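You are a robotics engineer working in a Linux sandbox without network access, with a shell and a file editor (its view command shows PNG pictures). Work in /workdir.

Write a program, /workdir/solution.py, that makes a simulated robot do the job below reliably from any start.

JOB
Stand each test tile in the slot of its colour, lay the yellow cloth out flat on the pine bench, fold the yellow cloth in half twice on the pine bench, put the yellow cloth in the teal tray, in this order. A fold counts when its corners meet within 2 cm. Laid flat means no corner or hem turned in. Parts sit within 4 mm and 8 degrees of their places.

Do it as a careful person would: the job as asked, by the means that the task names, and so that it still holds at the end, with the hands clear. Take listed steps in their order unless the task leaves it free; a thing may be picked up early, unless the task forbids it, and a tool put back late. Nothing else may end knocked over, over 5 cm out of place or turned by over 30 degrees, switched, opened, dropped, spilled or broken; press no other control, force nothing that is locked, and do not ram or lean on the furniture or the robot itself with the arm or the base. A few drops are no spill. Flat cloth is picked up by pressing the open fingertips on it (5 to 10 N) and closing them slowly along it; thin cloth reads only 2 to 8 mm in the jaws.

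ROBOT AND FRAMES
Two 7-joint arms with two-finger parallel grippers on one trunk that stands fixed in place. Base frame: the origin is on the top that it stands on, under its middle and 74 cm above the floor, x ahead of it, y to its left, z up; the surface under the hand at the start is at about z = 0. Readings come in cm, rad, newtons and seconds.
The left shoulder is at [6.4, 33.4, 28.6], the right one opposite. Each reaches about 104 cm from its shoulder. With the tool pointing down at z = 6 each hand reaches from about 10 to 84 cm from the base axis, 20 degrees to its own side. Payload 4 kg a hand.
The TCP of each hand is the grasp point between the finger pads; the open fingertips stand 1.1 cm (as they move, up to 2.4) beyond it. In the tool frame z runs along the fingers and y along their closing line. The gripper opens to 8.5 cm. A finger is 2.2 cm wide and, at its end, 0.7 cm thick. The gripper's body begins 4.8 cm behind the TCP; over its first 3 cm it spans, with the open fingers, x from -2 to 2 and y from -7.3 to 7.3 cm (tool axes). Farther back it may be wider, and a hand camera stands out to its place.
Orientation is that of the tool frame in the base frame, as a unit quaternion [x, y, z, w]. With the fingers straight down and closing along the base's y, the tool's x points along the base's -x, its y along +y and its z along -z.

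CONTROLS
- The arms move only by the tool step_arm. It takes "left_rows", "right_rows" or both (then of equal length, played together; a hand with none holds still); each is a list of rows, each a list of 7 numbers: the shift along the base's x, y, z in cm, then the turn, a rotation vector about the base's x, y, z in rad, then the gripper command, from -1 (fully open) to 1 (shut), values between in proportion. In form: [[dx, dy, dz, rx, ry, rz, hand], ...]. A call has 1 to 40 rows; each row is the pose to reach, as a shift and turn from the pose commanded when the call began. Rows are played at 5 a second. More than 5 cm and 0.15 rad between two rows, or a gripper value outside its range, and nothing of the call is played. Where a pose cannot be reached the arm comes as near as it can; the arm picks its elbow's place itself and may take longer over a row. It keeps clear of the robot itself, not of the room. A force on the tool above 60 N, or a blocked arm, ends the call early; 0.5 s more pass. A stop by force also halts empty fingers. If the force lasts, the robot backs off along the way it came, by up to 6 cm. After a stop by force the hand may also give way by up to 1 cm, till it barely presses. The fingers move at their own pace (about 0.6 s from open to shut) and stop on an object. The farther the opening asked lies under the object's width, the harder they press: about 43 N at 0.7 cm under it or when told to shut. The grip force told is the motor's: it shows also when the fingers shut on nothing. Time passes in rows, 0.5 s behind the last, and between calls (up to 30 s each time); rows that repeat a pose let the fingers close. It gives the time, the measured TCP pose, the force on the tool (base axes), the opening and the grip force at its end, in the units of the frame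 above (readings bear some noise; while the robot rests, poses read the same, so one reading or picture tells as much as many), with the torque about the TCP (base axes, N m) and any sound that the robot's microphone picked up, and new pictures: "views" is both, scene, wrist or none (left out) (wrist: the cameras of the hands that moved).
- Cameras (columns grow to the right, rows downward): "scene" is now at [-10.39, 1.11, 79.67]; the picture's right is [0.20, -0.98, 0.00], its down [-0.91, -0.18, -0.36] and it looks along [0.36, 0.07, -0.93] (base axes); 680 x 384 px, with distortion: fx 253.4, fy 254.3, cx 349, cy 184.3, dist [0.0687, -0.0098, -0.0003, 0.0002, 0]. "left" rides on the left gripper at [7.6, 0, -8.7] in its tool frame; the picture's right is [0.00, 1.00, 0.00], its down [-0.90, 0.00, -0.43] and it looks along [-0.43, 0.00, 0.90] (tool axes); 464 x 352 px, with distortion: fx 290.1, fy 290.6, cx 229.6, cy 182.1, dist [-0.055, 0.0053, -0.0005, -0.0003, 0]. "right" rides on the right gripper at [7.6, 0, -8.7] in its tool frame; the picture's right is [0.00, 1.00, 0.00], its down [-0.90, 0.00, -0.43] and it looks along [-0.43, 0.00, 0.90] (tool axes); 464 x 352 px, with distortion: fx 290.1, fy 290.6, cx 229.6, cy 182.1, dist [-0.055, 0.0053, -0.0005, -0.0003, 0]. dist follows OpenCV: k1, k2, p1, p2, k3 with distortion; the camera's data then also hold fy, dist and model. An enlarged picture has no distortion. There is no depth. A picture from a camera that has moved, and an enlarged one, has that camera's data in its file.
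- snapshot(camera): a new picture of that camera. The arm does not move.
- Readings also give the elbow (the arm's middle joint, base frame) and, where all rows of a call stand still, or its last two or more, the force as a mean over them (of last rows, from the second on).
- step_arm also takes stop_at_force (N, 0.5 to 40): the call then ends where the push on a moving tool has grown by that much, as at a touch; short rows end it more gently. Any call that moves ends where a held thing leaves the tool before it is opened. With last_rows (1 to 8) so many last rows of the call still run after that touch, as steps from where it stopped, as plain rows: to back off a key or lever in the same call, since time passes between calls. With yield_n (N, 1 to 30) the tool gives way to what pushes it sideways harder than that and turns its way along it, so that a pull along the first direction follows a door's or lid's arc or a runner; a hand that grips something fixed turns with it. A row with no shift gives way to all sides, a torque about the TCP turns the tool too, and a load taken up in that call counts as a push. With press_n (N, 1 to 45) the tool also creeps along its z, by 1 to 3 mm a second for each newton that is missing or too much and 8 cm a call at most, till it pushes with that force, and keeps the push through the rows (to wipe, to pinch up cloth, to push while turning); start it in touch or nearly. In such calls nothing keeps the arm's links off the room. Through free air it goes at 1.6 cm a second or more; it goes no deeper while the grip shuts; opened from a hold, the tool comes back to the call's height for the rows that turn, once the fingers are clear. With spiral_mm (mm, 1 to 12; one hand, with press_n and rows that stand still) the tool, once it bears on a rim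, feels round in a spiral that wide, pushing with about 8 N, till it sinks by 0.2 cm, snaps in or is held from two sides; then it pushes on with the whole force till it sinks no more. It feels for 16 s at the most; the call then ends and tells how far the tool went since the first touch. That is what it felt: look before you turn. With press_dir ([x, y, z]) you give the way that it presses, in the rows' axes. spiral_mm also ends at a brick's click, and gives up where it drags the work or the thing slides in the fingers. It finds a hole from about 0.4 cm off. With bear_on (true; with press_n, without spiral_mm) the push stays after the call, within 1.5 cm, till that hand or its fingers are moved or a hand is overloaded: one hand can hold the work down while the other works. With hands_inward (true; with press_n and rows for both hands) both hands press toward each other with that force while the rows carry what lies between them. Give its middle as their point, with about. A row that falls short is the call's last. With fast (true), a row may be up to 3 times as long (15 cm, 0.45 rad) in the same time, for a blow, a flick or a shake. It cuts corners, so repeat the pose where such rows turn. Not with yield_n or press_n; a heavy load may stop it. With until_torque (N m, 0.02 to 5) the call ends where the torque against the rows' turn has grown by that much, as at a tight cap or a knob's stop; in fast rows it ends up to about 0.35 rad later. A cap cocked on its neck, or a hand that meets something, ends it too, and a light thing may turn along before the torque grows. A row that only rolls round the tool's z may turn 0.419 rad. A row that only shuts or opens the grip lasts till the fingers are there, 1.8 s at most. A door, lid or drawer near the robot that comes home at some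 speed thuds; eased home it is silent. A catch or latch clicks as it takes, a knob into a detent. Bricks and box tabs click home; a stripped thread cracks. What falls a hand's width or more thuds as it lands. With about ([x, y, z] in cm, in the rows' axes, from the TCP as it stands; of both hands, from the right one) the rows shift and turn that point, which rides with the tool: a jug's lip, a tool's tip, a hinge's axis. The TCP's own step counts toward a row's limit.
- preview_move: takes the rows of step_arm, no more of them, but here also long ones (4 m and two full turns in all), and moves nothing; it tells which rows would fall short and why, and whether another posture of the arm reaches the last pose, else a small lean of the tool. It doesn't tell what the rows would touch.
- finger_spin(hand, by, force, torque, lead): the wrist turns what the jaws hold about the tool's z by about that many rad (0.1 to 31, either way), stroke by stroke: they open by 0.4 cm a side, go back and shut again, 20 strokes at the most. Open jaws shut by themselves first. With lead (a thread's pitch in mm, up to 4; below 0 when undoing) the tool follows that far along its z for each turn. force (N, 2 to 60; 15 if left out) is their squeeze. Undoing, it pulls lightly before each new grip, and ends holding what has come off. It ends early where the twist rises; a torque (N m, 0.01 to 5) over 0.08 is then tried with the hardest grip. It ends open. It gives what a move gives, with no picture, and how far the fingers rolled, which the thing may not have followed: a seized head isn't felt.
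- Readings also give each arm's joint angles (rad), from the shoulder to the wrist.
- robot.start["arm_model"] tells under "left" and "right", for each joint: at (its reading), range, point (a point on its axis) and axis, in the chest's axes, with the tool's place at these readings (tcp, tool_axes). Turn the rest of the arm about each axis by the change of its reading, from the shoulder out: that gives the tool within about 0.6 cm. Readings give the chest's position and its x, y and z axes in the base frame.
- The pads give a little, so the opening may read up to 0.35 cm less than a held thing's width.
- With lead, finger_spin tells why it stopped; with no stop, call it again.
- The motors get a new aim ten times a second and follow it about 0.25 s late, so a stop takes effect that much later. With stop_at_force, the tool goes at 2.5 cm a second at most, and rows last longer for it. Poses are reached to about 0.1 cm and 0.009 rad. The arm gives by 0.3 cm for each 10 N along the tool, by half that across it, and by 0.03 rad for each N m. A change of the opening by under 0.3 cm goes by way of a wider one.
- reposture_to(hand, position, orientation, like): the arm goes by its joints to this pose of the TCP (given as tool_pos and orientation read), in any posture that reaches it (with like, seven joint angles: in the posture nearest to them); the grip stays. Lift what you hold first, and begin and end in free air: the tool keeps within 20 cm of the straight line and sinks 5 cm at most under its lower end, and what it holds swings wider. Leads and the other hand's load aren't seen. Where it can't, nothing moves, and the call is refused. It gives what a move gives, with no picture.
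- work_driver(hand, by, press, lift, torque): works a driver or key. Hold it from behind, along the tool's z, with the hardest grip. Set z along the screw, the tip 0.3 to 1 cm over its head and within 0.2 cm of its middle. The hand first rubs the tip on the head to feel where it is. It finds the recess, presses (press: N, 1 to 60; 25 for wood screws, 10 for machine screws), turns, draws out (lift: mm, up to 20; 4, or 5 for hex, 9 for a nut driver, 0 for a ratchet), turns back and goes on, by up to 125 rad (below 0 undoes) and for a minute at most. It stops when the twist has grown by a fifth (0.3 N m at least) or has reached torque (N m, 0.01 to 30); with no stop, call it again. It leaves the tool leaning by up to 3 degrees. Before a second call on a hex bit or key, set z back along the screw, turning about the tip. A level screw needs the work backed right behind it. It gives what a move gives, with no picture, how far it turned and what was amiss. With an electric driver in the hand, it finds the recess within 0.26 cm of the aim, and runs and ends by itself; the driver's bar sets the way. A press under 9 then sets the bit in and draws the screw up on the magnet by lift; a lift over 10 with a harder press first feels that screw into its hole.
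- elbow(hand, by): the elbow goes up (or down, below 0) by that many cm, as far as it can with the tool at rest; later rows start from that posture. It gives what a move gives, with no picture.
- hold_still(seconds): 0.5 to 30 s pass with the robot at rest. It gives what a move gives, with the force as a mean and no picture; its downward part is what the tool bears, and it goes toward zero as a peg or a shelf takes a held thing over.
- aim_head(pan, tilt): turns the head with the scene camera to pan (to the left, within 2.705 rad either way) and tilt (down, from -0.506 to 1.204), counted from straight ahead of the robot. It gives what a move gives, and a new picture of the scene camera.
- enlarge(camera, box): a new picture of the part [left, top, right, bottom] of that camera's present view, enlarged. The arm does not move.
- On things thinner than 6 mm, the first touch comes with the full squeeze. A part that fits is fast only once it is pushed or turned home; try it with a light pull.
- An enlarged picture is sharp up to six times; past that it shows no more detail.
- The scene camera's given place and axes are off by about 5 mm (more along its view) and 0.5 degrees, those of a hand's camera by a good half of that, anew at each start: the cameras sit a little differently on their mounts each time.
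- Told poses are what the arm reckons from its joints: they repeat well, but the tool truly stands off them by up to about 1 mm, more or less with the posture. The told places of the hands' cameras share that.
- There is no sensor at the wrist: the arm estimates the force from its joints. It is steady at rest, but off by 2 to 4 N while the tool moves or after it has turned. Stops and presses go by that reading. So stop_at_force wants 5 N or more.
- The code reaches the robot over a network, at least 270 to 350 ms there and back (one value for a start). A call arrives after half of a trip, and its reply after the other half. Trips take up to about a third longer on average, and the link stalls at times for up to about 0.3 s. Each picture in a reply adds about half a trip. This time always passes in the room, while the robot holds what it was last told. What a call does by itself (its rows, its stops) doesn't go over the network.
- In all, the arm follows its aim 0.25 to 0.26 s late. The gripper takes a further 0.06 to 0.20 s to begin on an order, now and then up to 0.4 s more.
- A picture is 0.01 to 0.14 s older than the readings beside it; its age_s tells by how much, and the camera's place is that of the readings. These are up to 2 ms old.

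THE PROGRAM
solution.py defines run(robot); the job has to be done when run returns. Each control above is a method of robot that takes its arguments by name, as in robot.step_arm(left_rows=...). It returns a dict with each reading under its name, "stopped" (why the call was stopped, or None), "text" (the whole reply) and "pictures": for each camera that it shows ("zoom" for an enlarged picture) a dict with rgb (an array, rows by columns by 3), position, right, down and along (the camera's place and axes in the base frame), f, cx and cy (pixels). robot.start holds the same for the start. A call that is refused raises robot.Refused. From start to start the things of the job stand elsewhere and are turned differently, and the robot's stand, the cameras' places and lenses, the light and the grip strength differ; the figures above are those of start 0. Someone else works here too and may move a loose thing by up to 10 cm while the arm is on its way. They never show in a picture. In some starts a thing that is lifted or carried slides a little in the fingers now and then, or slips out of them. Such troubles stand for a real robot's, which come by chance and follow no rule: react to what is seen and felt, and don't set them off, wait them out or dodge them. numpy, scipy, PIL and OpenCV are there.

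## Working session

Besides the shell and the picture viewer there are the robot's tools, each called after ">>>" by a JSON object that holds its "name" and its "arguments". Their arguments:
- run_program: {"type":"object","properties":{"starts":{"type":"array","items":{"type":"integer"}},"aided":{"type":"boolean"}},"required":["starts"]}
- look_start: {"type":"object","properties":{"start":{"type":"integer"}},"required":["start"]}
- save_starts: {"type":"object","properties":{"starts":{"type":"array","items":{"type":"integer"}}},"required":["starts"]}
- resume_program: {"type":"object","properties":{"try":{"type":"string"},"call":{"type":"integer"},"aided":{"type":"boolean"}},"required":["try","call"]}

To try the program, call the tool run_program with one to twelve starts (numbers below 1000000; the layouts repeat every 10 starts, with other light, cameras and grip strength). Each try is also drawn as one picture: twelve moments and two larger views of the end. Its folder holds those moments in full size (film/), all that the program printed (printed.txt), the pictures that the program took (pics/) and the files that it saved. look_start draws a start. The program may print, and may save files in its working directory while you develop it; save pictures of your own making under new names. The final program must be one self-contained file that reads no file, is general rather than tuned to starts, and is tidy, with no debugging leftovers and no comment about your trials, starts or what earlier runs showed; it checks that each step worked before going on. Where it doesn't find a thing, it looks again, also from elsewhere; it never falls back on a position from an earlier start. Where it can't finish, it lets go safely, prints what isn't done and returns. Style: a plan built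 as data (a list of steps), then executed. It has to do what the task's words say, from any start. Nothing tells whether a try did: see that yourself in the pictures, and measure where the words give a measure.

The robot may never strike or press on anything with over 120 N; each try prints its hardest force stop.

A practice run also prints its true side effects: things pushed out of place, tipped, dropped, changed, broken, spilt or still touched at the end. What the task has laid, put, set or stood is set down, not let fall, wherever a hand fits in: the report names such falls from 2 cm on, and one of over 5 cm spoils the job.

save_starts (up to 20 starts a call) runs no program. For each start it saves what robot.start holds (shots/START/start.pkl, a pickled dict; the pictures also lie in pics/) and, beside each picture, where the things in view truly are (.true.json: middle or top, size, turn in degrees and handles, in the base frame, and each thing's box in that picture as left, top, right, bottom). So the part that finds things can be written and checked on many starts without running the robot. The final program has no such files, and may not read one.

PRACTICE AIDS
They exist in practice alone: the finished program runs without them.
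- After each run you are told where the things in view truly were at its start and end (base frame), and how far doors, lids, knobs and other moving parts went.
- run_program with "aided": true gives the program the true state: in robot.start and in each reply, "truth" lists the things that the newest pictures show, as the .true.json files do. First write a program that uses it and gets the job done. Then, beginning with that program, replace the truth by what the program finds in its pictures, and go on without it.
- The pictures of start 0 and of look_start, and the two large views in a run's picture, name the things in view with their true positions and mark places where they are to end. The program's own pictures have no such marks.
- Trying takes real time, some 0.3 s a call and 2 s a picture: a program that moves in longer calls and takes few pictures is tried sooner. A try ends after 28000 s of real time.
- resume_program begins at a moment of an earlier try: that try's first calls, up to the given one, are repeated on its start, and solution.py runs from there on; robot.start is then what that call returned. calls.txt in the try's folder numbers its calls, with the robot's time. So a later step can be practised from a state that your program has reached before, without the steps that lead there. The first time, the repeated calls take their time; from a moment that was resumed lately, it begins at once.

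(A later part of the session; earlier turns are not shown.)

```bash
cd /workdir; cat dev/p3.py; python3 dev/p3.py 045 2>&1 | cut -c1-220
```

```text
# every two-stage pinch: gather (front,back) of bottom and top layer by stage
import re,sys,glob,numpy as np
sys.path.insert(0,'dev'); from f4 import parse
np.set_printoptions(suppress=True,linewidth=200)
for f in sorted(sum((glob.glob('runs/%s_*'%a) for a in sys.argv[1:]),[])):
    L=open(f+'/log.txt').read().split('\n'); idx=[i for i,l in enumerate(L) if 'pinch_layers/gather' in l][::2]; fr=None
    for i in idx:
        P=[]
        for l in L[i:i+14]:
            p=parse(l)
            if p: P.append((p,float(l.split()[1])))
            if p and p[3]=='raise_ridge': break
        c,H=P[0][0][:2]; side=H[0,:2]-H[1,:2]; side/=np.linalg.norm(side); ax=np.array([side[1],-side[0]]); u=(c[:,:2]-H[1,:2])@ax; v=(c[:,:2]-H[1,:2])@side
        if fr is None or i-last>60:
            F=np.flatnonzero(u>0); B=np.flatnonzero(u<0)
            line=[l for l in L[:i] if 'pinch/gather' in l][-1]; c1,H1=parse(line)[:2]; top=c1[:,0]<H1[:,0].mean()
            fr=[F[~top[F]][0],F[top[F]][0]]; bk=[B[~top[B]][0],B[top[B]][0]]
        last=i; out=[]
        for (p,t) in P[1:]:
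            d=(p[0]-c)[:,:2]@ax; out.append('%s%s z%.2f F%s B%.1f/%.1f T%.1f/%.1f'%('!'*p[4],p[2][1][2],p[1][1,2],p[2][1][3],-d[fr[0]],d[bk[0]],-d[fr[1]],d[bk[1]]))
        print(f[-2:],'g',P[0][0][2][1][2][:3],'mid %.1f/%.1f len %.1f/%.1f'%(*((u[fr]+u[bk])/2),*(u[fr]-u[bk])),' | '.join(out),'L',p[2][0][2],'dt %.0f'%(t-P[1][1]))
72 g 5.1 mid -0.0/-0.3 len 27.2/26.2 2.52 z0.17 F10 B1.1/1.3 T1.1/1.5 | 2.47 z0.26 F-1 B1.2/0.8 T1.3/1.0 | 0.29 z0.62 F-1 B3.1/2.6 T2.3/2.7 | 0.29 z2.78 F-2 B2.8/3.1 T1.9/3.4 L 0.00 dt 6
72 g 5.1 mid -0.3/-0.1 len 25.5/25.2 2.52 z0.18 F11 B0.9/1.0 T1.0/1.1 | 2.44 z0.35 F-1 B0.9/1.0 T1.1/1.1 | !1.33 z0.54 F-1 B0.9/0.9 T1.0/1.0 | 0.31 z0.53 F1 B1.0/1.1 T1.2/1.4 | 0.31 z2.82 F-1 B1.5/1.7 T1.8/2.0 L 0.21 dt 
72 g 5.2 mid 0.4/-0.5 len 27.0/27.0 2.47 z0.16 F10 B0.9/0.8 T1.3/1.4 | 2.44 z0.46 F1 B0.6/0.4 T0.9/0.9 | 0.21 z0.55 F1 B0.6/0.4 T1.3/2.0 | 0.21 z2.70 F1 B1.0/1.0 T1.7/2.7 L 0.21 dt 10
72 g 5.1 mid -0.2/-0.5 len 27.3/26.4 2.52 z0.18 F9 B1.3/1.3 T1.3/1.3 | 2.47 z0.35 F0 B1.0/0.7 T1.0/0.7 | 0.21 z0.58 F0 B1.0/0.8 T1.0/1.5 | 0.21 z2.87 F-2 B1.3/1.3 T1.5/2.1 L 0.21 dt 5
72 g 5.2 mid -0.2/-0.1 len 27.2/26.4 2.52 z0.18 F9 B1.3/1.5 T1.3/1.3 | !2.47 z0.37 F0 B1.0/0.9 T1.0/0.8 | 2.47 z0.58 F1 B1.0/0.9 T1.0/0.8 | 0.21 z0.55 F1 B1.1/1.0 T1.4/1.0 | 0.21 z2.76 F1 B1.3/1.4 T1.8/1.6 L 0.16 dt 7
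72 g 5.2 mid -0.1/-0.1 len 27.0/25.8 2.47 z0.19 F10 B1.1/1.4 T1.1/1.4 | 2.39 z0.47 F1 B1.0/1.3 T1.1/1.3 | 0.29 z0.51 F2 B2.1/2.3 T3.0/3.2 | 0.29 z2.74 F1 B2.4/2.8 T3.5/3.8 L 0.21 dt 6
73 g 5.2 mid 0.2/-0.4 len 27.1/27.3 2.52 z0.18 F11 B0.8/1.0 T1.2/1.4 | !2.41 z0.26 F0 B0.9/0.3 T1.2/0.8 | 2.41 z0.62 F-1 B0.8/0.3 T1.1/0.8 | !0.65 z0.48 F-1 B0.8/0.4 T1.3/1.5 | 0.22 z0.57 F-1 B0.8/0.4 T1.4/1.7 | 0.22 z2.
73 g 5.1 mid -0.3/-0.4 len 27.6/26.9 !4.39 z0.01 F2 B0.3/0.4 T0.3/0.4 | 2.48 z0.76 F-2 B0.3/0.4 T0.2/0.4 | 0.07 z0.53 F-1 B0.1/0.6 T-0.1/0.5 | 0.07 z2.74 F-3 B0.5/1.0 T0.3/0.9 L 0.25 dt 15
73 g 5.1 mid -0.2/-0.3 len 27.6/27.4 2.56 z0.19 F10 B1.4/1.4 T1.4/1.5 | !2.48 z0.31 F-1 B1.4/1.4 T1.4/1.5 | 2.45 z0.50 F-1 B1.3/1.3 T1.3/1.3 | 0.68 z0.61 F1 B2.0/1.8 T2.6/1.8 | 0.25 z2.80 F-1 B2.9/2.5 T4.2/2.5 L 0.25 dt 
73 g 5.2 mid -0.1/-0.8 len 26.8/25.1 2.48 z0.17 F9 B1.7/1.9 T1.6/1.9 | !2.56 z0.29 F-1 B1.7/1.8 T1.4/1.8 | 2.52 z0.62 F-2 B1.7/1.8 T1.4/1.8 | 1.37 z0.50 F-1 B1.7/1.8 T1.6/1.7 | 1.37 z2.73 F-2 B2.0/1.9 T2.0/1.8 L 0.29 dt 
73 g 5.1 mid -0.3/-0.8 len 27.2/26.1 2.52 z0.17 F9 B1.3/1.2 T1.3/1.2 | 2.45 z0.33 F-0 B1.3/1.2 T1.3/1.2 | !1.76 z0.60 F-0 B1.5/1.2 T1.6/1.2 | 1.37 z0.55 F-0 B1.7/1.3 T1.8/1.3 | 1.37 z2.78 F-2 B2.2/1.9 T2.4/1.9 L 0.29 dt 
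73 g 5.1 mid -0.3/-0.8 len 27.3/26.3 2.56 z0.20 F8 B1.2/1.2 T1.3/1.2 | 2.48 z0.27 F-3 B1.2/1.3 T1.4/1.3 | 1.37 z0.54 F-3 B1.5/1.4 T2.0/1.3 | 1.37 z2.70 F-2 B2.1/2.0 T2.7/2.1 L 0.25 dt 10
73 g 5.1 mid -0.3/-0.8 len 27.5/26.3 2.48 z0.21 F10 B1.3/1.5 T1.3/1.5 | !2.41 z0.30 F-2 B1.3/1.4 T1.3/1.4 | 2.48 z0.50 F-2 B1.3/1.4 T1.4/1.4 | 1.33 z0.60 F-2 B1.8/1.6 T1.9/1.6 | 1.33 z2.85 F-2 B2.2/2.2 T2.6/2.1 L 0.29 dt
74 g 5.2 mid -0.0/-0.3 len 27.4/26.0 2.48 z0.16 F8 B1.4/1.4 T1.4/1.4 | 2.44 z0.49 F-2 B1.4/1.4 T1.5/1.4 | !1.35 z0.57 F0 B1.4/1.4 T1.5/1.4 | 0.36 z0.59 F1 B1.5/1.8 T1.6/1.9 | 0.36 z2.76 F-2 B2.3/2.4 T2.3/2.5 L 0.23 dt 11
75 g 5.1 mid 0.1/-0.2 len 27.1/27.1 2.48 z0.17 F10 B1.1/1.4 T1.3/1.5 | 2.44 z0.51 F0 B0.5/1.3 T0.6/1.4 | 0.21 z0.51 F1 B0.9/0.9 T1.5/1.6 | 0.21 z2.75 F-0 B1.1/1.5 T1.9/2.3 L 0.23 dt 20
75 g 5.2 mid -0.0/-0.0 len 27.3/26.8 2.44 z0.14 F10 B1.8/1.4 T1.8/1.4 | !2.39 z0.37 F1 B1.7/1.3 T1.6/1.4 | 2.39 z0.46 F1 B1.7/1.3 T1.6/1.4 | 0.27 z0.60 F1 B2.5/1.4 T2.5/1.4 | 0.27 z2.79 F1 B3.1/2.2 T3.0/2.0 L 0.08 dt 7
75 g 5.2 mid -0.0/-0.2 len 26.6/27.0 2.56 z0.15 F10 B1.2/1.2 T1.3/1.3 | 2.52 z0.47 F1 B1.2/1.2 T1.2/1.2 | 0.32 z0.57 F-0 B1.5/1.2 T1.6/1.4 | 0.32 z2.76 F0 B2.4/1.7 T2.4/2.2 L 0.17 dt 12
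75 g 5.1 mid 0.0/-0.0 len 26.9/27.3 2.48 z0.17 F10 B1.4/1.5 T1.5/1.6 | !2.44 z0.41 F0 B1.1/1.4 T1.2/1.5 | 2.44 z0.53 F1 B1.1/1.4 T1.2/1.5 | 0.27 z0.58 F2 B1.4/1.7 T1.6/1.8 | 0.27 z2.74 F0 B2.2/2.4 T2.4/2.5 L 0.21 dt 12
78 g 5.2 mid 0.2/0.1 len 27.7/27.1 2.44 z0.18 F12 B1.2/1.7 T1.2/1.7 | !2.71 z0.41 F-1 B1.2/0.6 T1.2/0.7 | 2.48 z0.47 F-1 B1.1/0.6 T1.2/0.6 | 0.20 z0.57 F-1 B1.0/1.1 T1.8/2.1 | 0.20 z2.84 F-2 B1.0/1.1 T2.4/2.5 L 0.00 dt 8
78 g 5.2 mid 0.0/0.5 len 27.7/25.6 2.33 z0.19 F10 B1.7/1.5 T1.4/1.1 | !2.28 z0.44 F-1 B1.6/1.5 T1.4/1.0 | 2.28 z0.55 F-1 B1.6/1.3 T1.5/0.9 | 0.32 z0.68 F2 B2.2/2.4 T3.3/2.3 | 0.29 z2.71 F-2 B2.9/3.3 T4.0/3.3 L 0.20 dt 16
78 g 5.2 mid 0.1/0.0 len 26.7/26.6 2.35 z0.17 F9 B1.4/1.3 T1.4/1.4 | !2.83 z0.39 F-1 B1.4/1.2 T1.5/1.2 | 2.52 z0.53 F-1 B1.4/0.8 T1.4/0.8 | 0.55 z0.63 F0 B2.1/1.5 T2.1/1.5 | 0.55 z2.79 F-0 B2.7/2.0 T2.7/2.2 L 0.00 dt 16
78 g 5.2 mid -0.1/-0.2 len 26.5/26.5 2.28 z0.20 F8 B1.8/1.2 T1.7/1.2 | 2.23 z0.45 F-1 B1.8/0.9 T1.7/1.0 | 0.32 z0.57 F-1 B1.5/1.4 T1.6/1.6 | 0.32 z2.81 F-1 B2.2/2.2 T2.2/2.3 L 0.20 dt 10
79 g 5.1 mid -0.2/0.1 len 27.1/27.3 2.49 z0.21 F8 B1.5/1.4 T1.5/1.5 | 2.44 z0.31 F-3 B1.5/1.3 T1.5/1.5 | 0.24 z0.62 F-3 B1.7/1.3 T1.9/1.7 | 0.24 z2.80 F-1 B2.4/1.6 T2.4/2.0 L 0.20 dt 15
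79 g 5.2 mid -0.3/0.3 len 26.5/26.4 2.53 z0.24 F10 B1.2/1.2 T1.1/1.3 | 2.49 z0.32 F-2 B1.2/1.3 T1.2/1.3 | 1.17 z0.63 F-2 B1.3/1.4 T1.3/2.4 | 1.17 z2.76 F-3 B1.8/1.9 T1.8/3.1 L 0.24 dt 5
79 g 5.2 mid -0.6/0.3 len 27.3/26.5 2.53 z0.23 F10 B1.4/1.3 T1.4/1.3 | 2.49 z0.29 F-0 B1.4/1.3 T1.4/1.2 | 0.29 z0.59 F-2 B1.7/2.0 T1.8/2.8 | 0.29 z2.80 F-3 B2.5/2.6 T2.6/3.4 L 0.20 dt 10
80 g 5.1 mid 0.4/-0.4 len 27.3/26.7 2.48 z0.17 F13 B0.9/0.9 T1.3/1.2 | !2.66 z0.56 F4 B0.7/0.6 T1.0/0.9 | 2.52 z0.54 F4 B0.7/0.6 T1.0/0.9 | 0.22 z0.53 F4 B0.6/0.7 T1.4/1.6 | 0.22 z2.76 F4 B1.0/1.0 T2.0/2.1 L 0.22 dt 12
80 g 5.2 mid -0.0/-0.7 len 27.6/26.0 !4.36 z0.03 F4 B0.5/0.7 T0.4/0.6 | 2.56 z0.91 F3 B0.7/0.8 T0.6/0.6 | 0.22 z0.63 F4 B0.6/1.4 T0.7/1.5 | 0.22 z2.81 F2 B1.2/1.7 T1.2/2.0 L 0.22 dt 6
80 g 5.2 mid 0.2/-0.3 len 27.4/25.8 2.41 z0.21 F12 B1.5/1.1 T1.5/1.1 | !2.45 z0.49 F4 B1.5/1.1 T1.4/0.9 | 2.48 z0.55 F4 B1.5/1.1 T1.4/0.9 | 0.36 z0.81 F8 B2.0/1.5 T1.9/1.3 | 0.29 z2.82 F4 B3.6/2.2 T3.3/2.1 L 0.25 dt 12
81 g 5.2 mid 0.7/0.1 len 27.2/27.2 2.40 z0.16 F6 B0.8/0.8 T1.3/1.3 | !2.84 z0.44 F-2 B0.7/0.4 T1.2/1.0 | 2.76 z0.53 F-2 B0.6/0.4 T1.2/1.0 | 0.20 z0.52 F-1 B1.1/0.3 T2.1/1.3 | 0.20 z2.76 F-2 B1.5/0.9 T2.7/2.0 L 0.28 dt 12
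81 g 5.2 mid 0.2/-0.2 len 27.5/26.4 2.44 z0.17 F10 B0.7/0.9 T1.4/1.0 | 2.36 z0.41 F-2 B0.6/0.8 T1.1/0.9 | !1.12 z0.50 F-2 B0.6/0.7 T1.1/0.8 | 0.20 z0.53 F-2 B0.6/0.8 T1.3/1.3 | 0.20 z2.83 F-2 B1.1/1.4 T1.9/1.9 L 0.24 dt 
81 g 5.2 mid 0.1/-0.0 len 27.7/26.4 2.48 z0.14 F8 B1.1/1.5 T1.2/1.2 | 2.40 z0.44 F-3 B1.1/1.3 T1.1/1.0 | 0.20 z0.50 F-2 B1.0/1.0 T1.5/1.0 | 0.20 z2.75 F-2 B1.3/1.5 T2.1/1.6 L 0.20 dt 15
81 g 5.2 mid 0.2/-0.2 len 27.2/26.1 2.40 z0.18 F9 B1.2/1.4 T1.2/1.3 | !2.84 z0.39 F-2 B1.3/1.3 T1.2/1.1 | 2.52 z0.61 F-3 B1.3/1.3 T1.2/1.1 | 0.32 z0.45 F-2 B1.5/1.5 T1.4/1.4 | 0.32 z2.67 F-2 B2.3/2.0 T2.2/1.9 L 0.24 dt 7
83 g 5.2 mid -0.3/-0.1 len 27.1/27.2 2.52 z0.17 F9 B1.0/1.3 T1.2/1.5 | !2.48 z0.35 F-0 B0.9/1.3 T1.1/1.3 | 2.48 z0.58 F-2 B0.7/1.1 T0.9/1.3 | 0.24 z0.57 F1 B1.4/1.8 T1.7/2.0 | 0.24 z2.77 F-2 B2.0/2.1 T2.4/2.2 L 0.20 dt 1
83 g 5.2 mid 0.2/-0.2 len 25.2/26.9 !3.20 z0.13 F1 B1.2/2.0 T1.4/2.5 | 2.40 z0.75 F-2 B1.2/2.0 T1.4/2.8 | 1.12 z0.50 F-1 B1.2/2.2 T1.4/3.7 | 1.12 z2.76 F-2 B1.6/2.3 T2.0/4.4 L 0.20 dt 6
```

```bash
cd /workdir; python3 dev/p3.py 044 2>&1 | cut -c1-260; cat tmp/e2.py
```

```text
60 g 5.1 mid -0.0/0.1 len 27.4/27.3 3.01 z0.14 F12 B1.3/1.3 T1.3/1.5 | !2.20 z0.34 F-1 B1.3/1.3 T1.2/1.3 | 0.40 z0.55 F0 B2.0/1.9 T1.9/2.1 | 0.40 z2.71 F0 B2.7/2.5 T2.6/2.5 L 0.00 dt 6
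60 g 5.2 mid -0.2/-0.1 len 26.9/27.0 3.01 z0.14 F10 B1.0/1.0 T1.0/1.0 | 0.40 z0.47 F0 B1.3/1.5 T1.4/1.5 | 0.40 z2.67 F0 B1.9/2.1 T2.0/2.1 L 0.25 dt 6
62 g 5.2 mid 0.4/-0.2 len 26.7/27.1 3.00 z0.13 F12 B1.1/0.9 T1.1/1.1 | !2.20 z0.34 F1 B1.0/0.7 T1.2/0.8 | 0.27 z0.56 F1 B1.7/1.2 T1.8/1.5 | 0.27 z2.76 F1 B2.4/1.7 T2.6/2.1 L 0.23 dt 11
63 g 5.5 mid -0.1/-0.1 len 27.0/26.8 3.00 z0.14 F9 B1.1/1.2 T1.2/1.2 | !2.23 z0.45 F-1 B1.2/1.2 T1.3/1.2 | 0.41 z0.52 F-0 B1.6/1.3 T1.7/1.3 | 0.41 z2.70 F-1 B2.2/2.0 T2.3/2.0 L 0.24 dt 10
64 g 5.6 mid 0.5/-0.5 len 27.3/26.6 2.96 z0.15 F8 B1.9/1.9 T1.8/1.8 | 0.33 z0.53 F1 B1.9/1.7 T1.9/1.7 | 0.33 z2.73 F-3 B2.4/2.2 T2.3/2.2 L 0.23 dt 14
65 g 5.6 mid -0.3/0.2 len 27.7/27.3 3.04 z0.15 F11 B1.2/1.4 T1.1/1.4 | !2.05 z0.31 F1 B1.5/0.7 T1.8/0.6 | 0.19 z0.57 F3 B1.2/0.7 T1.6/1.6 | 0.19 z2.79 F-1 B1.5/1.0 T2.1/2.1 L 0.19 dt 20
65 g 5.6 mid -0.2/0.5 len 27.6/26.6 2.94 z0.13 F12 B1.4/1.4 T1.2/1.3 | 0.37 z0.78 F8 B1.9/2.4 T2.0/2.9 | 0.28 z2.61 F0 B2.3/3.5 T2.4/4.3 L 0.25 dt 23
66 g 5.2 mid -0.1/0.1 len 27.5/27.0 2.97 z0.15 F10 B1.1/1.3 T1.0/1.3 | 0.44 z0.60 F5 B1.6/2.3 T1.7/2.9 | 0.32 z2.60 F-1 B2.3/3.7 T2.5/4.4 L 0.23 dt 14
67 g 5.6 mid 0.4/-0.1 len 27.4/27.1 3.04 z0.10 F12 B1.3/1.2 T1.4/1.3 | !2.23 z0.48 F3 B1.1/0.8 T1.2/0.8 | 0.21 z0.57 F2 B1.3/0.8 T1.7/1.7 | 0.21 z2.78 F2 B1.5/1.1 T2.3/2.3 L 0.21 dt 15
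67 g 5.6 mid 0.2/-0.0 len 27.3/25.9 3.08 z0.08 F13 B1.2/1.1 T1.1/1.1 | !2.28 z0.51 F3 B0.9/0.9 T0.8/0.9 | 0.21 z0.51 F2 B0.9/0.9 T0.9/1.2 | 0.21 z2.76 F2 B1.3/1.3 T1.5/1.8 L 0.21 dt 10
67 g 5.6 mid 0.2/-0.2 len 27.4/26.5 3.04 z0.08 F11 B1.4/1.2 T1.4/1.2 | !2.23 z0.43 F4 B1.2/1.1 T1.3/1.0 | 0.28 z0.54 F2 B1.6/1.7 T1.6/1.5 | 0.28 z2.71 F1 B2.3/2.3 T2.3/2.2 L 0.21 dt 10
69 g 5.2 mid 0.1/-0.7 len 27.8/26.4 2.95 z0.12 F11 B1.6/1.6 T1.4/1.5 | !2.28 z0.37 F-0 B1.9/1.5 T1.6/1.5 | 0.32 z0.51 F-0 B1.9/1.7 T1.6/1.6 | 0.32 z2.75 F-1 B2.5/2.3 T2.2/2.3 L 0.28 dt 15
70 g 5.2 mid 0.2/0.4 len 27.6/26.7 2.96 z0.13 F13 B1.2/1.2 T1.2/1.2 | !2.32 z0.34 F1 B1.2/1.1 T1.2/1.1 | 0.34 z0.60 F2 B1.7/1.6 T1.6/1.6 | 0.34 z2.82 F1 B2.3/2.2 T2.3/2.2 L 0.27 dt 15
exec(open('dev/ed.py').read())
sub('src/60_cloth.py','''    if not gather(rig, grips, 8, 7, until=3.0, press_dir=[0, 0, -1]):
        return False
    rig.move({hand: [altered(rig.aim[hand], z=0.55 + length(p[4:6]), gap=gap) for gap in (3.0, 2.3, 1.6, 0.9, 0)]
              for hand, p in grips.items()}, despite_loss=True)
''','''    if not gather(rig, grips, 8, 7, until=2.5, press_dir=[0, 0, -1]):
        return False
    for gaps in ((2.5, 2.5), (1.9, 1.3, 0.7, 0)):
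        rig.move({hand: [altered(rig.aim[hand], z=0.55 + length(p[4:6]), gap=gap) for gap in gaps]
                  for hand, p in grips.items()}, despite_loss=True)
''')
sub('src/65_fold.py','4.5, 5.4, 2.3','4.5, 5.2, 2.3')
sub('src/60_cloth.py','''        rig.move({hand: [station(-2.3, 2.2), station(-2.3, 2.2, -0.6), station(-3, 1, -0.6), station(-4, 0.6, -0.6),
                         station(-4.3, 0.4)]}, step=0.9, despite_loss=True)
        rig.press({hand: opening(station(-4.3, 0.4), outward, min(depth + 2.8, 5.5), 0.05)}, 8)
''','''        swinging = [station(-2.3, 2.2), station(-2.3, 2.2, -0.6), station(-3, 1, -0.6), station(-4, 0.6, -0.6), station(-4.3, 0.4)]
        if any(rig.move({hand: way}, step=0.9, despite_loss=True) for way in (swinging, swinging[-1])):
            rig.press({hand: opening(swinging[-1], outward, min(depth + 2.8, 5.5), 0.05)}, 8)
''')
sub('src/30_shape.py','''def tuck_of(cloth, doubtful):''','''def blunt_corner(cloth, shape):
    k = shape.lacks.argmax()
    index = np.linalg.norm(cloth.outline - shape.corners[k], axis=1).argmin()
    middle, way, _ = line_through(stretch(cloth, index, -1.2, 1.2))
    return middle, unit(shape.ways[k - 1] - shape.ways[k] - across(way)), shape.bluntness


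def tuck_of(cloth, doubtful):''')
sub('src/30_shape.py','''        k = shape.lacks.argmax()
        index = np.linalg.norm(cloth.outline - shape.corners[k], axis=1).argmin()
        middle, way, _ = line_through(stretch(cloth, index, -1.2, 1.2))
        return middle, unit(shape.ways[k - 1] - shape.ways[k] - across(way)), shape.bluntness
    for k, edge''','''        return blunt_corner(cloth, shape)
    for k, edge''')
sub('src/30_shape.py','''    return tuck if fit > SIDE else None
''','''    if fit > SIDE:
        return tuck
    return blunt_corner(cloth, shape) if shape.bluntness > 2.2 else None
''')
```

```bash
cd /workdir; grep -v '^RES' runs/045_start76/log.txt | cut -c1-210 | sed -n 12,95p; echo; tail -32 runs/045_start82/log.txt | cut -c1-250
```

```text
   > camera_error [-0.1392, 0.5978, -0.1859, -0.0047, -0.002, 0.0025] (0.1s)
   > rest_in (([42.0, -60.73], 177.6, 8), [[41.9, -60.8, 2.3], 88.0]) (0.0s)
      moved folded blue shorts [34.7, 59.8, 0.8] -> [33.9, 59.5, 2.4] 91.0 0
      moved folded blue shorts [33.9, 59.5, 2.4] -> [34.7, 59.8, 0.8] 89.0 0
#5 18.6 survey_tile/look r[42.21, -55.09, 31.13, 1.53, 0.02, 0.3] g8.53 F-1 [[25.1, -12.3, 1.4], [36.4, -14.5, 0.9], [19.9, -20.1, 0.1], [12.4, -9.5, 0.1]] 
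   > rest_in (([42.04, -60.76], 177.7, 8), [[41.9, -60.8, 2.3], 88.0]) (0.1s)
   > tile_in ('green', ([38.72, -73.82], 88.0, 6.9), [[38.6, -73.7, 3.9], 88.0, 0]) (0.1s)
      moved folded blue shorts [34.7, 59.8, 0.8] -> [33.9, 59.5, 2.4] 91.0 0
      moved folded blue shorts [33.9, 59.5, 2.4] -> [34.7, 59.8, 0.8] 89.0 0
#6 21.6 place_tile/pick_tile r[38.68, -73.77, 11.87, 1.54, 0.0, 0.0] g8.53 F-3  
   > tile_in ('green', ([38.83, -73.66], 88.0, 6.9), [[38.6, -73.7, 3.9], 88.0, 0]) (0.1s)
      moved folded blue shorts [34.7, 59.8, 0.8] -> [33.9, 59.5, 2.4] 91.0 0
      moved folded blue shorts [33.9, 59.5, 2.4] -> [34.7, 59.8, 0.8] 89.0 0
#7 23.8 place_tile/pick_tile r[38.82, -73.65, 7.87, 1.54, 0.0, 0.0] g3.44 F-0  
      moved folded blue shorts [34.7, 59.8, 0.8] -> [33.9, 59.5, 2.4] 91.0 0
      moved folded blue shorts [33.9, 59.5, 2.4] -> [34.7, 59.8, 0.8] 89.0 0
#8 25.4 place_tile/pick_tile r[38.85, -73.67, 4.34, 1.53, 0.0, 0.0] g3.44 F-2  
      moved green test tile [38.6, -73.7, 3.9] -> [38.8, -73.7, 3.9] 88.0 0
      moved folded blue shorts [34.7, 59.8, 0.8] -> [33.9, 59.5, 2.4] 91.0 0
      moved folded blue shorts [33.9, 59.5, 2.4] -> [34.7, 59.8, 0.8] 89.0 0
#9 26.7 place_tile/pick_tile r[38.83, -73.66, 4.29, 1.53, 0.0, -0.0] g1.61 F-1  
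      moved green test tile [38.8, -73.7, 3.9] -> [49.0, -61.1, 11.2] 88.0 0
      moved folded blue shorts [34.7, 59.8, 0.8] -> [33.9, 59.5, 2.4] 91.0 0
      moved folded blue shorts [33.9, 59.5, 2.4] -> [34.7, 59.8, 0.8] 89.0 0
#10 30.5 place_tile/seat_tile r[48.95, -61.05, 12.18, 1.54, -0.01, -0.0] g1.61 F-4  
   > rest_unmoved True (0.0s)
      moved green test tile [49.0, -61.1, 11.2] -> [48.9, -61.1, 6.8] 88.0 0
      moved folded blue shorts [34.7, 59.8, 0.8] -> [33.9, 59.5, 2.4] 91.0 0
      moved folded blue shorts [33.9, 59.5, 2.4] -> [34.7, 59.8, 0.8] 89.0 0
#11 32.2 place_tile/seat_tile r[48.91, -61.01, 7.72, 1.53, 0.0, -0.0] g1.61 F-5  
      moved green test tile [48.9, -61.1, 6.8] -> [48.9, -61.1, 6.4] 88.0 0
      moved folded blue shorts [34.7, 59.8, 0.8] -> [33.9, 59.5, 2.4] 91.0 0
      moved folded blue shorts [33.9, 59.5, 2.4] -> [34.7, 59.8, 0.8] 89.0 0
#12 33.6 seat_tile/lower_tile r[48.88, -61.02, 7.36, 1.53, 0.0, -0.0] g1.61 F-1  STOP stopped in row 3 (right hand): the force on the tool changed by as much as was asked; the commanded pose now lies on the row
      POST right [-0.4, 0.7, 0.2, 1.6, -0.2, 0.9, -0.9] [31.0, -45.0, 60.0]
      moved green test tile [48.9, -61.1, 6.4] -> [38.9, -73.8, 4.1] 88.0 0
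      moved folded blue shorts [34.7, 59.8, 0.8] -> [33.9, 59.5, 2.4] 91.0 0
      moved folded blue shorts [33.9, 59.5, 2.4] -> [34.7, 59.8, 0.8] 89.0 0
#13 37.3 place_tile/seat_tile r[38.86, -73.72, 5.56, 1.53, 0.0, -0.0] g1.61 F0  
      moved green test tile [38.9, -73.8, 4.1] -> [38.8, -73.7, 3.9] 88.0 0
      moved folded blue shorts [34.7, 59.8, 0.8] -> [33.9, 59.5, 2.4] 91.0 0
      moved folded blue shorts [33.9, 59.5, 2.4] -> [34.7, 59.8, 0.8] 89.0 0
#14 38.7 seat_tile/lower_tile r[38.86, -73.71, 5.36, 1.53, 0.0, -0.0] g1.61 F1  STOP stopped in row 3 (right hand): the force on the tool changed by as much as was asked; the commanded pose now lies on the row'
      POST right [-0.7, 0.8, 0.3, 1.5, -0.2, 0.9, -0.5] [27.0, -53.0, 59.0]
      moved folded blue shorts [34.7, 59.8, 0.8] -> [33.9, 59.5, 2.4] 91.0 0
      moved folded blue shorts [33.9, 59.5, 2.4] -> [34.7, 59.8, 0.8] 89.0 0
#15 41.0 seat_tile/let_go r[38.88, -73.73, 10.03, 1.53, 0.0, 0.01] g3.41 F-1  
      moved folded blue shorts [34.7, 59.8, 0.8] -> [33.9, 59.5, 2.4] 91.0 0
      moved folded blue shorts [33.9, 59.5, 2.4] -> [34.7, 59.8, 0.8] 89.0 0
#16 43.6 survey_tile/look r[40.63, -61.92, 25.13, 1.53, 0.01, 0.29] g8.53 F-1 [[25.1, -12.3, 1.4], [36.4, -14.5, 0.9], [19.9, -20.1, 0.1], [12.4, -9.5, 0.1]] 
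   > rest_in (([42.08, -60.76], 177.7, 8), [[41.9, -60.8, 2.3], 88.0]) (0.1s)
   > tile_in ('green', ([39.0, -73.61], 87.6, 6.9), [[38.8, -73.7, 3.9], 88.0, 0]) (0.3s)
      moved folded blue shorts [34.7, 59.8, 0.8] -> [33.9, 59.5, 2.4] 91.0 0
      moved folded blue shorts [33.9, 59.5, 2.4] -> [34.7, 59.8, 0.8] 89.0 0
#17 46.5 place_tile/pick_tile r[38.99, -73.5, 11.84, 1.54, 0.01, 0.0] g8.53 F0  
   > tile_in ('green', ([39.03, -73.67], 87.8, 6.9), [[38.8, -73.7, 3.9], 88.0, 0]) (0.1s)
      moved folded blue shorts [34.7, 59.8, 0.8] -> [33.9, 59.5, 2.4] 91.0 0
      moved folded blue shorts [33.9, 59.5, 2.4] -> [34.7, 59.8, 0.8] 89.0 0
#18 48.6 place_tile/pick_tile r[39.01, -73.69, 7.89, 1.53, -0.0, -0.0] g3.35 F0  
      moved folded blue shorts [34.7, 59.8, 0.8] -> [33.9, 59.5, 2.4] 91.0 0
      moved folded blue shorts [33.9, 59.5, 2.4] -> [34.7, 59.8, 0.8] 89.0 0
#19 50.3 place_tile/pick_tile r[39.02, -73.64, 4.29, 1.53, -0.0, -0.0] g3.35 F-2  
      moved green test tile [38.8, -73.7, 3.9] -> [39.0, -73.7, 3.9] 88.0 0
      moved folded blue shorts [34.7, 59.8, 0.8] -> [33.9, 59.5, 2.4] 91.0 0
      moved folded blue shorts [33.9, 59.5, 2.4] -> [34.7, 59.8, 0.8] 89.0 0
#20 51.5 place_tile/pick_tile r[39.02, -73.63, 4.28, 1.54, -0.0, 0.01] g1.61 F-2  
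      moved green test tile [39.0, -73.7, 3.9] -> [39.1, -73.3, 3.9] 89.0 0
      moved folded blue shorts [34.7, 59.8, 0.8] -> [33.9, 59.5, 2.4] 91.0 0
      moved folded blue shorts [33.9, 59.5, 2.4] -> [34.7, 59.8, 0.8] 89.0 0
#21 53.7 place_tile/seat_tile r[39.74, -73.1, 12.28, 1.53, -0.01, -0.0] g0.00 F-1  STOP stopped in row 7 (right hand): the held thing left the tool; the commanded pose is now the measured one
      POST right [-0.7, 0.7, 0.3, 1.5, -0.2, 1.0, -0.6] [25.0, -50.0, 62.0]
      moved folded blue shorts [34.7, 59.8, 0.8] -> [33.9, 59.5, 2.4] 91.0 0
      moved folded blue shorts [33.9, 59.5, 2.4] -> [34.7, 59.8, 0.8] 89.0 0
#22 55.9 seat_tile/let_go r[39.45, -73.25, 12.31, 1.53, -0.0, 0.0] g3.41 F-0  
      moved folded blue shorts [34.7, 59.8, 0.8] -> [33.9, 59.5, 2.4] 91.0 0
      moved folded blue shorts [33.9, 59.5, 2.4] -> [34.7, 59.8, 0.8] 89.0 0
#23 58.6 survey_tile/look r[40.62, -61.91, 25.1, 1.53, 0.01, 0.3] g8.53 F0 [[25.1, -12.3, 1.4], [36.4, -14.5, 0.9], [19.9, -20.1, 0.1], [12.4, -9.5, 0.1]] 
   > rest_in (([42.09, -60.75], 177.7, 8), [[41.9, -60.8, 2.3], 88.0]) (0.1s)
   > tile_in ('green', ([39.23, -73.14], 88.9, 6.9), [[39.1, -73.3, 3.9], 89.0, 0]) (0.4s)
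      moved folded blue shorts [34.7, 59.8, 0.8] -> [33.9, 59.5, 2.4] 91.0 0
      moved folded blue shorts [33.9, 59.5, 2.4] -> [34.7, 59.8, 0.8] 89.0 0
#24 61.3 place_tile/pick_tile r[39.24, -73.13, 11.89, 1.56, -0.0, -0.0] g8.53 F-2  
   > tile_in ('green', ([39.25, -73.24], 89.3, 6.9), [[39.1, -73.3, 3.9], 89.0, 0]) (0.1s)
      moved folded blue shorts [34.7, 59.8, 0.8] -> [33.9, 59.5, 2.4] 91.0 0

#96 272.3 lay_by_hold/set_down l[52.38, 2.46, 4.51, 2.81, -0.0, -0.01] g5.54 F-2 r[50.9, -28.96, 4.47, 2.92, -0.0, 0.0] g5.54 F-0  
#97 276.4 find/look l[42.97, 18.79, 21.94, 2.81, -0.0, 0.0] g4.06 F-1 r[35.93, -13.17, 41.11, 3.14, -0.3, 0.0] g8.46 F-1 [[33.7, -14.1, 19.0], [37.8, -10.5, 38.7], [31.4, -11.5, 20.6], [32.1, -7.0, 9.6]] 
      moved folded blue shorts [34.7, 59.8, 0.8] -> [33.9, 59.5, 2.4] 91.0 0
      moved folded blue shorts [33.9, 59.5, 2.4] -> [34.7, 59.8, 0.8] 89.0 0
#98 279.4 find/look l[42.92, 30.41, 21.97, 2.81, -0.0, 0.0] g4.06 F0 r[27.97, -1.55, 41.1, 3.14, -0.3, 0.0] g8.50 F0 [[28.3, -1.2, 18.6], [30.0, 1.3, 38.7], [25.7, -1.1, 20.8], [27.0, 1.3, 9.7]] 
      moved folded blue shorts [34.7, 59.8, 0.8] -> [33.9, 59.5, 2.4] 91.0 0
      moved folded blue shorts [33.9, 59.5, 2.4] -> [34.7, 59.8, 0.8] 89.0 0
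#99 282.2 find/look l[43.07, 42.82, 21.98, 2.82, 0.0, -0.0] g4.06 F-0 r[27.73, 10.8, 47.2, 3.15, -0.3, -0.0] g8.46 F-0 [[26.7, 11.1, 24.8], [29.9, 14.1, 44.8], [25.5, 10.6, 26.9], [26.1, 13.9, 15.7]] 
#100 285.9 find/look l[42.94, 11.95, 22.04, 2.82, 0.0, 0.0] g4.06 F-0 r[31.69, -20.74, 41.09, 2.35, -0.21, 0.21] g8.46 F-0 [[31.7, -21.3, 18.7], [35.8, -19.8, 38.6], [30.7, -16.6, 20.5], [32.1, -12.6, 9.7]] 
      moved folded blue shorts [34.7, 59.8, 0.8] -> [33.9, 59.5, 2.4] 91.0 0
      moved folded blue shorts [33.9, 59.5, 2.4] -> [34.7, 59.8, 0.8] 89.0 0
#101 289.0 find/look l[43.05, 27.67, 22.01, 2.82, 0.0, 0.0] g4.06 F0 r[29.74, -0.07, 41.18, 2.35, -0.21, 0.21] g8.46 F0 [[30.8, 0.4, 18.7], [33.9, 0.8, 38.8], [28.9, 1.0, 20.9], [31.2, 2.6, 9.7]] 
      moved folded blue shorts [34.7, 59.8, 0.8] -> [33.9, 59.5, 2.4] 91.0 0
      moved folded blue shorts [33.9, 59.5, 2.4] -> [34.7, 59.8, 0.8] 89.0 0
#102 293.7 find/look l[42.97, 48.46, 21.96, 2.82, 0.0, 0.0] g4.06 F-1 r[29.57, 12.01, 47.14, 3.93, -0.21, -0.21] g8.46 F-2 [[29.1, 12.9, 24.6], [28.8, 15.9, 44.8], [28.0, 11.1, 26.9], [24.9, 13.6, 15.5]] 
      moved folded blue shorts [34.7, 59.8, 0.8] -> [33.9, 59.5, 2.4] 91.0 0
      moved folded blue shorts [33.9, 59.5, 2.4] -> [34.7, 59.8, 0.8] 89.0 0
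#103 296.4 find/look l[42.98, 37.0, 22.01, 2.82, 0.0, 0.0] g4.06 F0 r[31.72, 0.73, 41.16, 3.92, -0.21, -0.22] g8.46 F-2 [[30.0, 4.2, 18.4], [31.2, 4.5, 39.0], [30.1, -2.3, 20.8], [26.9, 7.3, 9.9]] 
      moved folded blue shorts [34.7, 59.8, 0.8] -> [33.9, 59.5, 2.4] 91.0 0
      moved folded blue shorts [33.9, 59.5, 2.4] -> [34.7, 59.8, 0.8] 89.0 0
#104 298.6 find/look l[43.03, 34.71, 22.03, 2.82, 0.0, 0.0] g4.06 F0 r[29.77, -1.54, 41.17, 3.93, -0.21, -0.21] g8.46 F0 [[31.5, -1.4, 19.0], [29.1, 2.3, 38.8], [27.7, -1.8, 20.9], [24.2, -2.2, 9.7]] 
      moved folded blue shorts [34.7, 59.8, 0.8] -> [33.9, 59.5, 2.4] 91.0 0
      moved folded blue shorts [33.9, 59.5, 2.4] -> [34.7, 59.8, 0.8] 89.0 0
#105 301.1 find/look l[42.97, 31.14, 21.97, 2.82, 0.0, 0.0] g4.06 F-1 r[29.56, -5.33, 47.13, 3.93, -0.21, -0.21] g8.46 F0 [[28.8, -3.5, 24.5], [28.8, -1.4, 44.8], [27.7, -4.3, 26.7], [25.2, -1.9, 15.6]] 
#106 305.8 find/look l[43.02, 11.98, 22.06, 2.82, 0.0, 0.0] g4.06 F-1 r[31.71, -59.23, 41.1, 3.93, -0.21, -0.21] g8.46 F0 [[30.3, -55.9, 18.4], [31.1, -55.4, 38.9], [30.6, -60.3, 20.7], [27.3, -53.4, 9.8]] 
#107 308.2 find/look l[43.03, 11.99, 21.94, 2.82, 0.0, 0.0] g4.06 F-1 r[29.78, -61.09, 41.22, 3.93, -0.21, -0.21] g8.46 F-1 [[31.1, -61.5, 19.0], [29.1, -57.3, 38.8], [27.4, -61.2, 20.9], [23.7, -61.6, 9.8]] 
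#108 311.3 find/look l[43.04, 11.99, 22.03, 2.82, 0.0, 0.0] g4.06 F-1 r[29.52, -64.48, 47.15, 3.93, -0.21, -0.21] g8.46 F-1 [[28.8, -64.2, 24.6], [28.7, -60.6, 44.7], [27.6, -64.9, 26.8], [24.4, -63.2, 15.5]] 
RES flat FAILED Trouble('the cloth is not to be seen')
RES flat 5 311.3 open 0.13 sides [20.4, 18.4, 11.9, 10.2] diag 2.6 29.6 z [24.6, 44.7, 26.8, 15.5]
#109 313.4 withdraw/let_go l[43.04, 12.0, 22.03, 2.82, 0.0, 0.0] g4.06 F-1 r[29.52, -64.48, 47.13, 3.93, -0.21, -0.21] g8.46 F-1  
#110 315.4 withdraw/part l[42.99, 19.92, 22.02, 2.82, 0.0, 0.0] g4.06 F-1  
#111 317.1 withdraw/part r[29.55, -72.5, 47.21, 3.93, -0.24, -0.17] g8.46 F-2  
```

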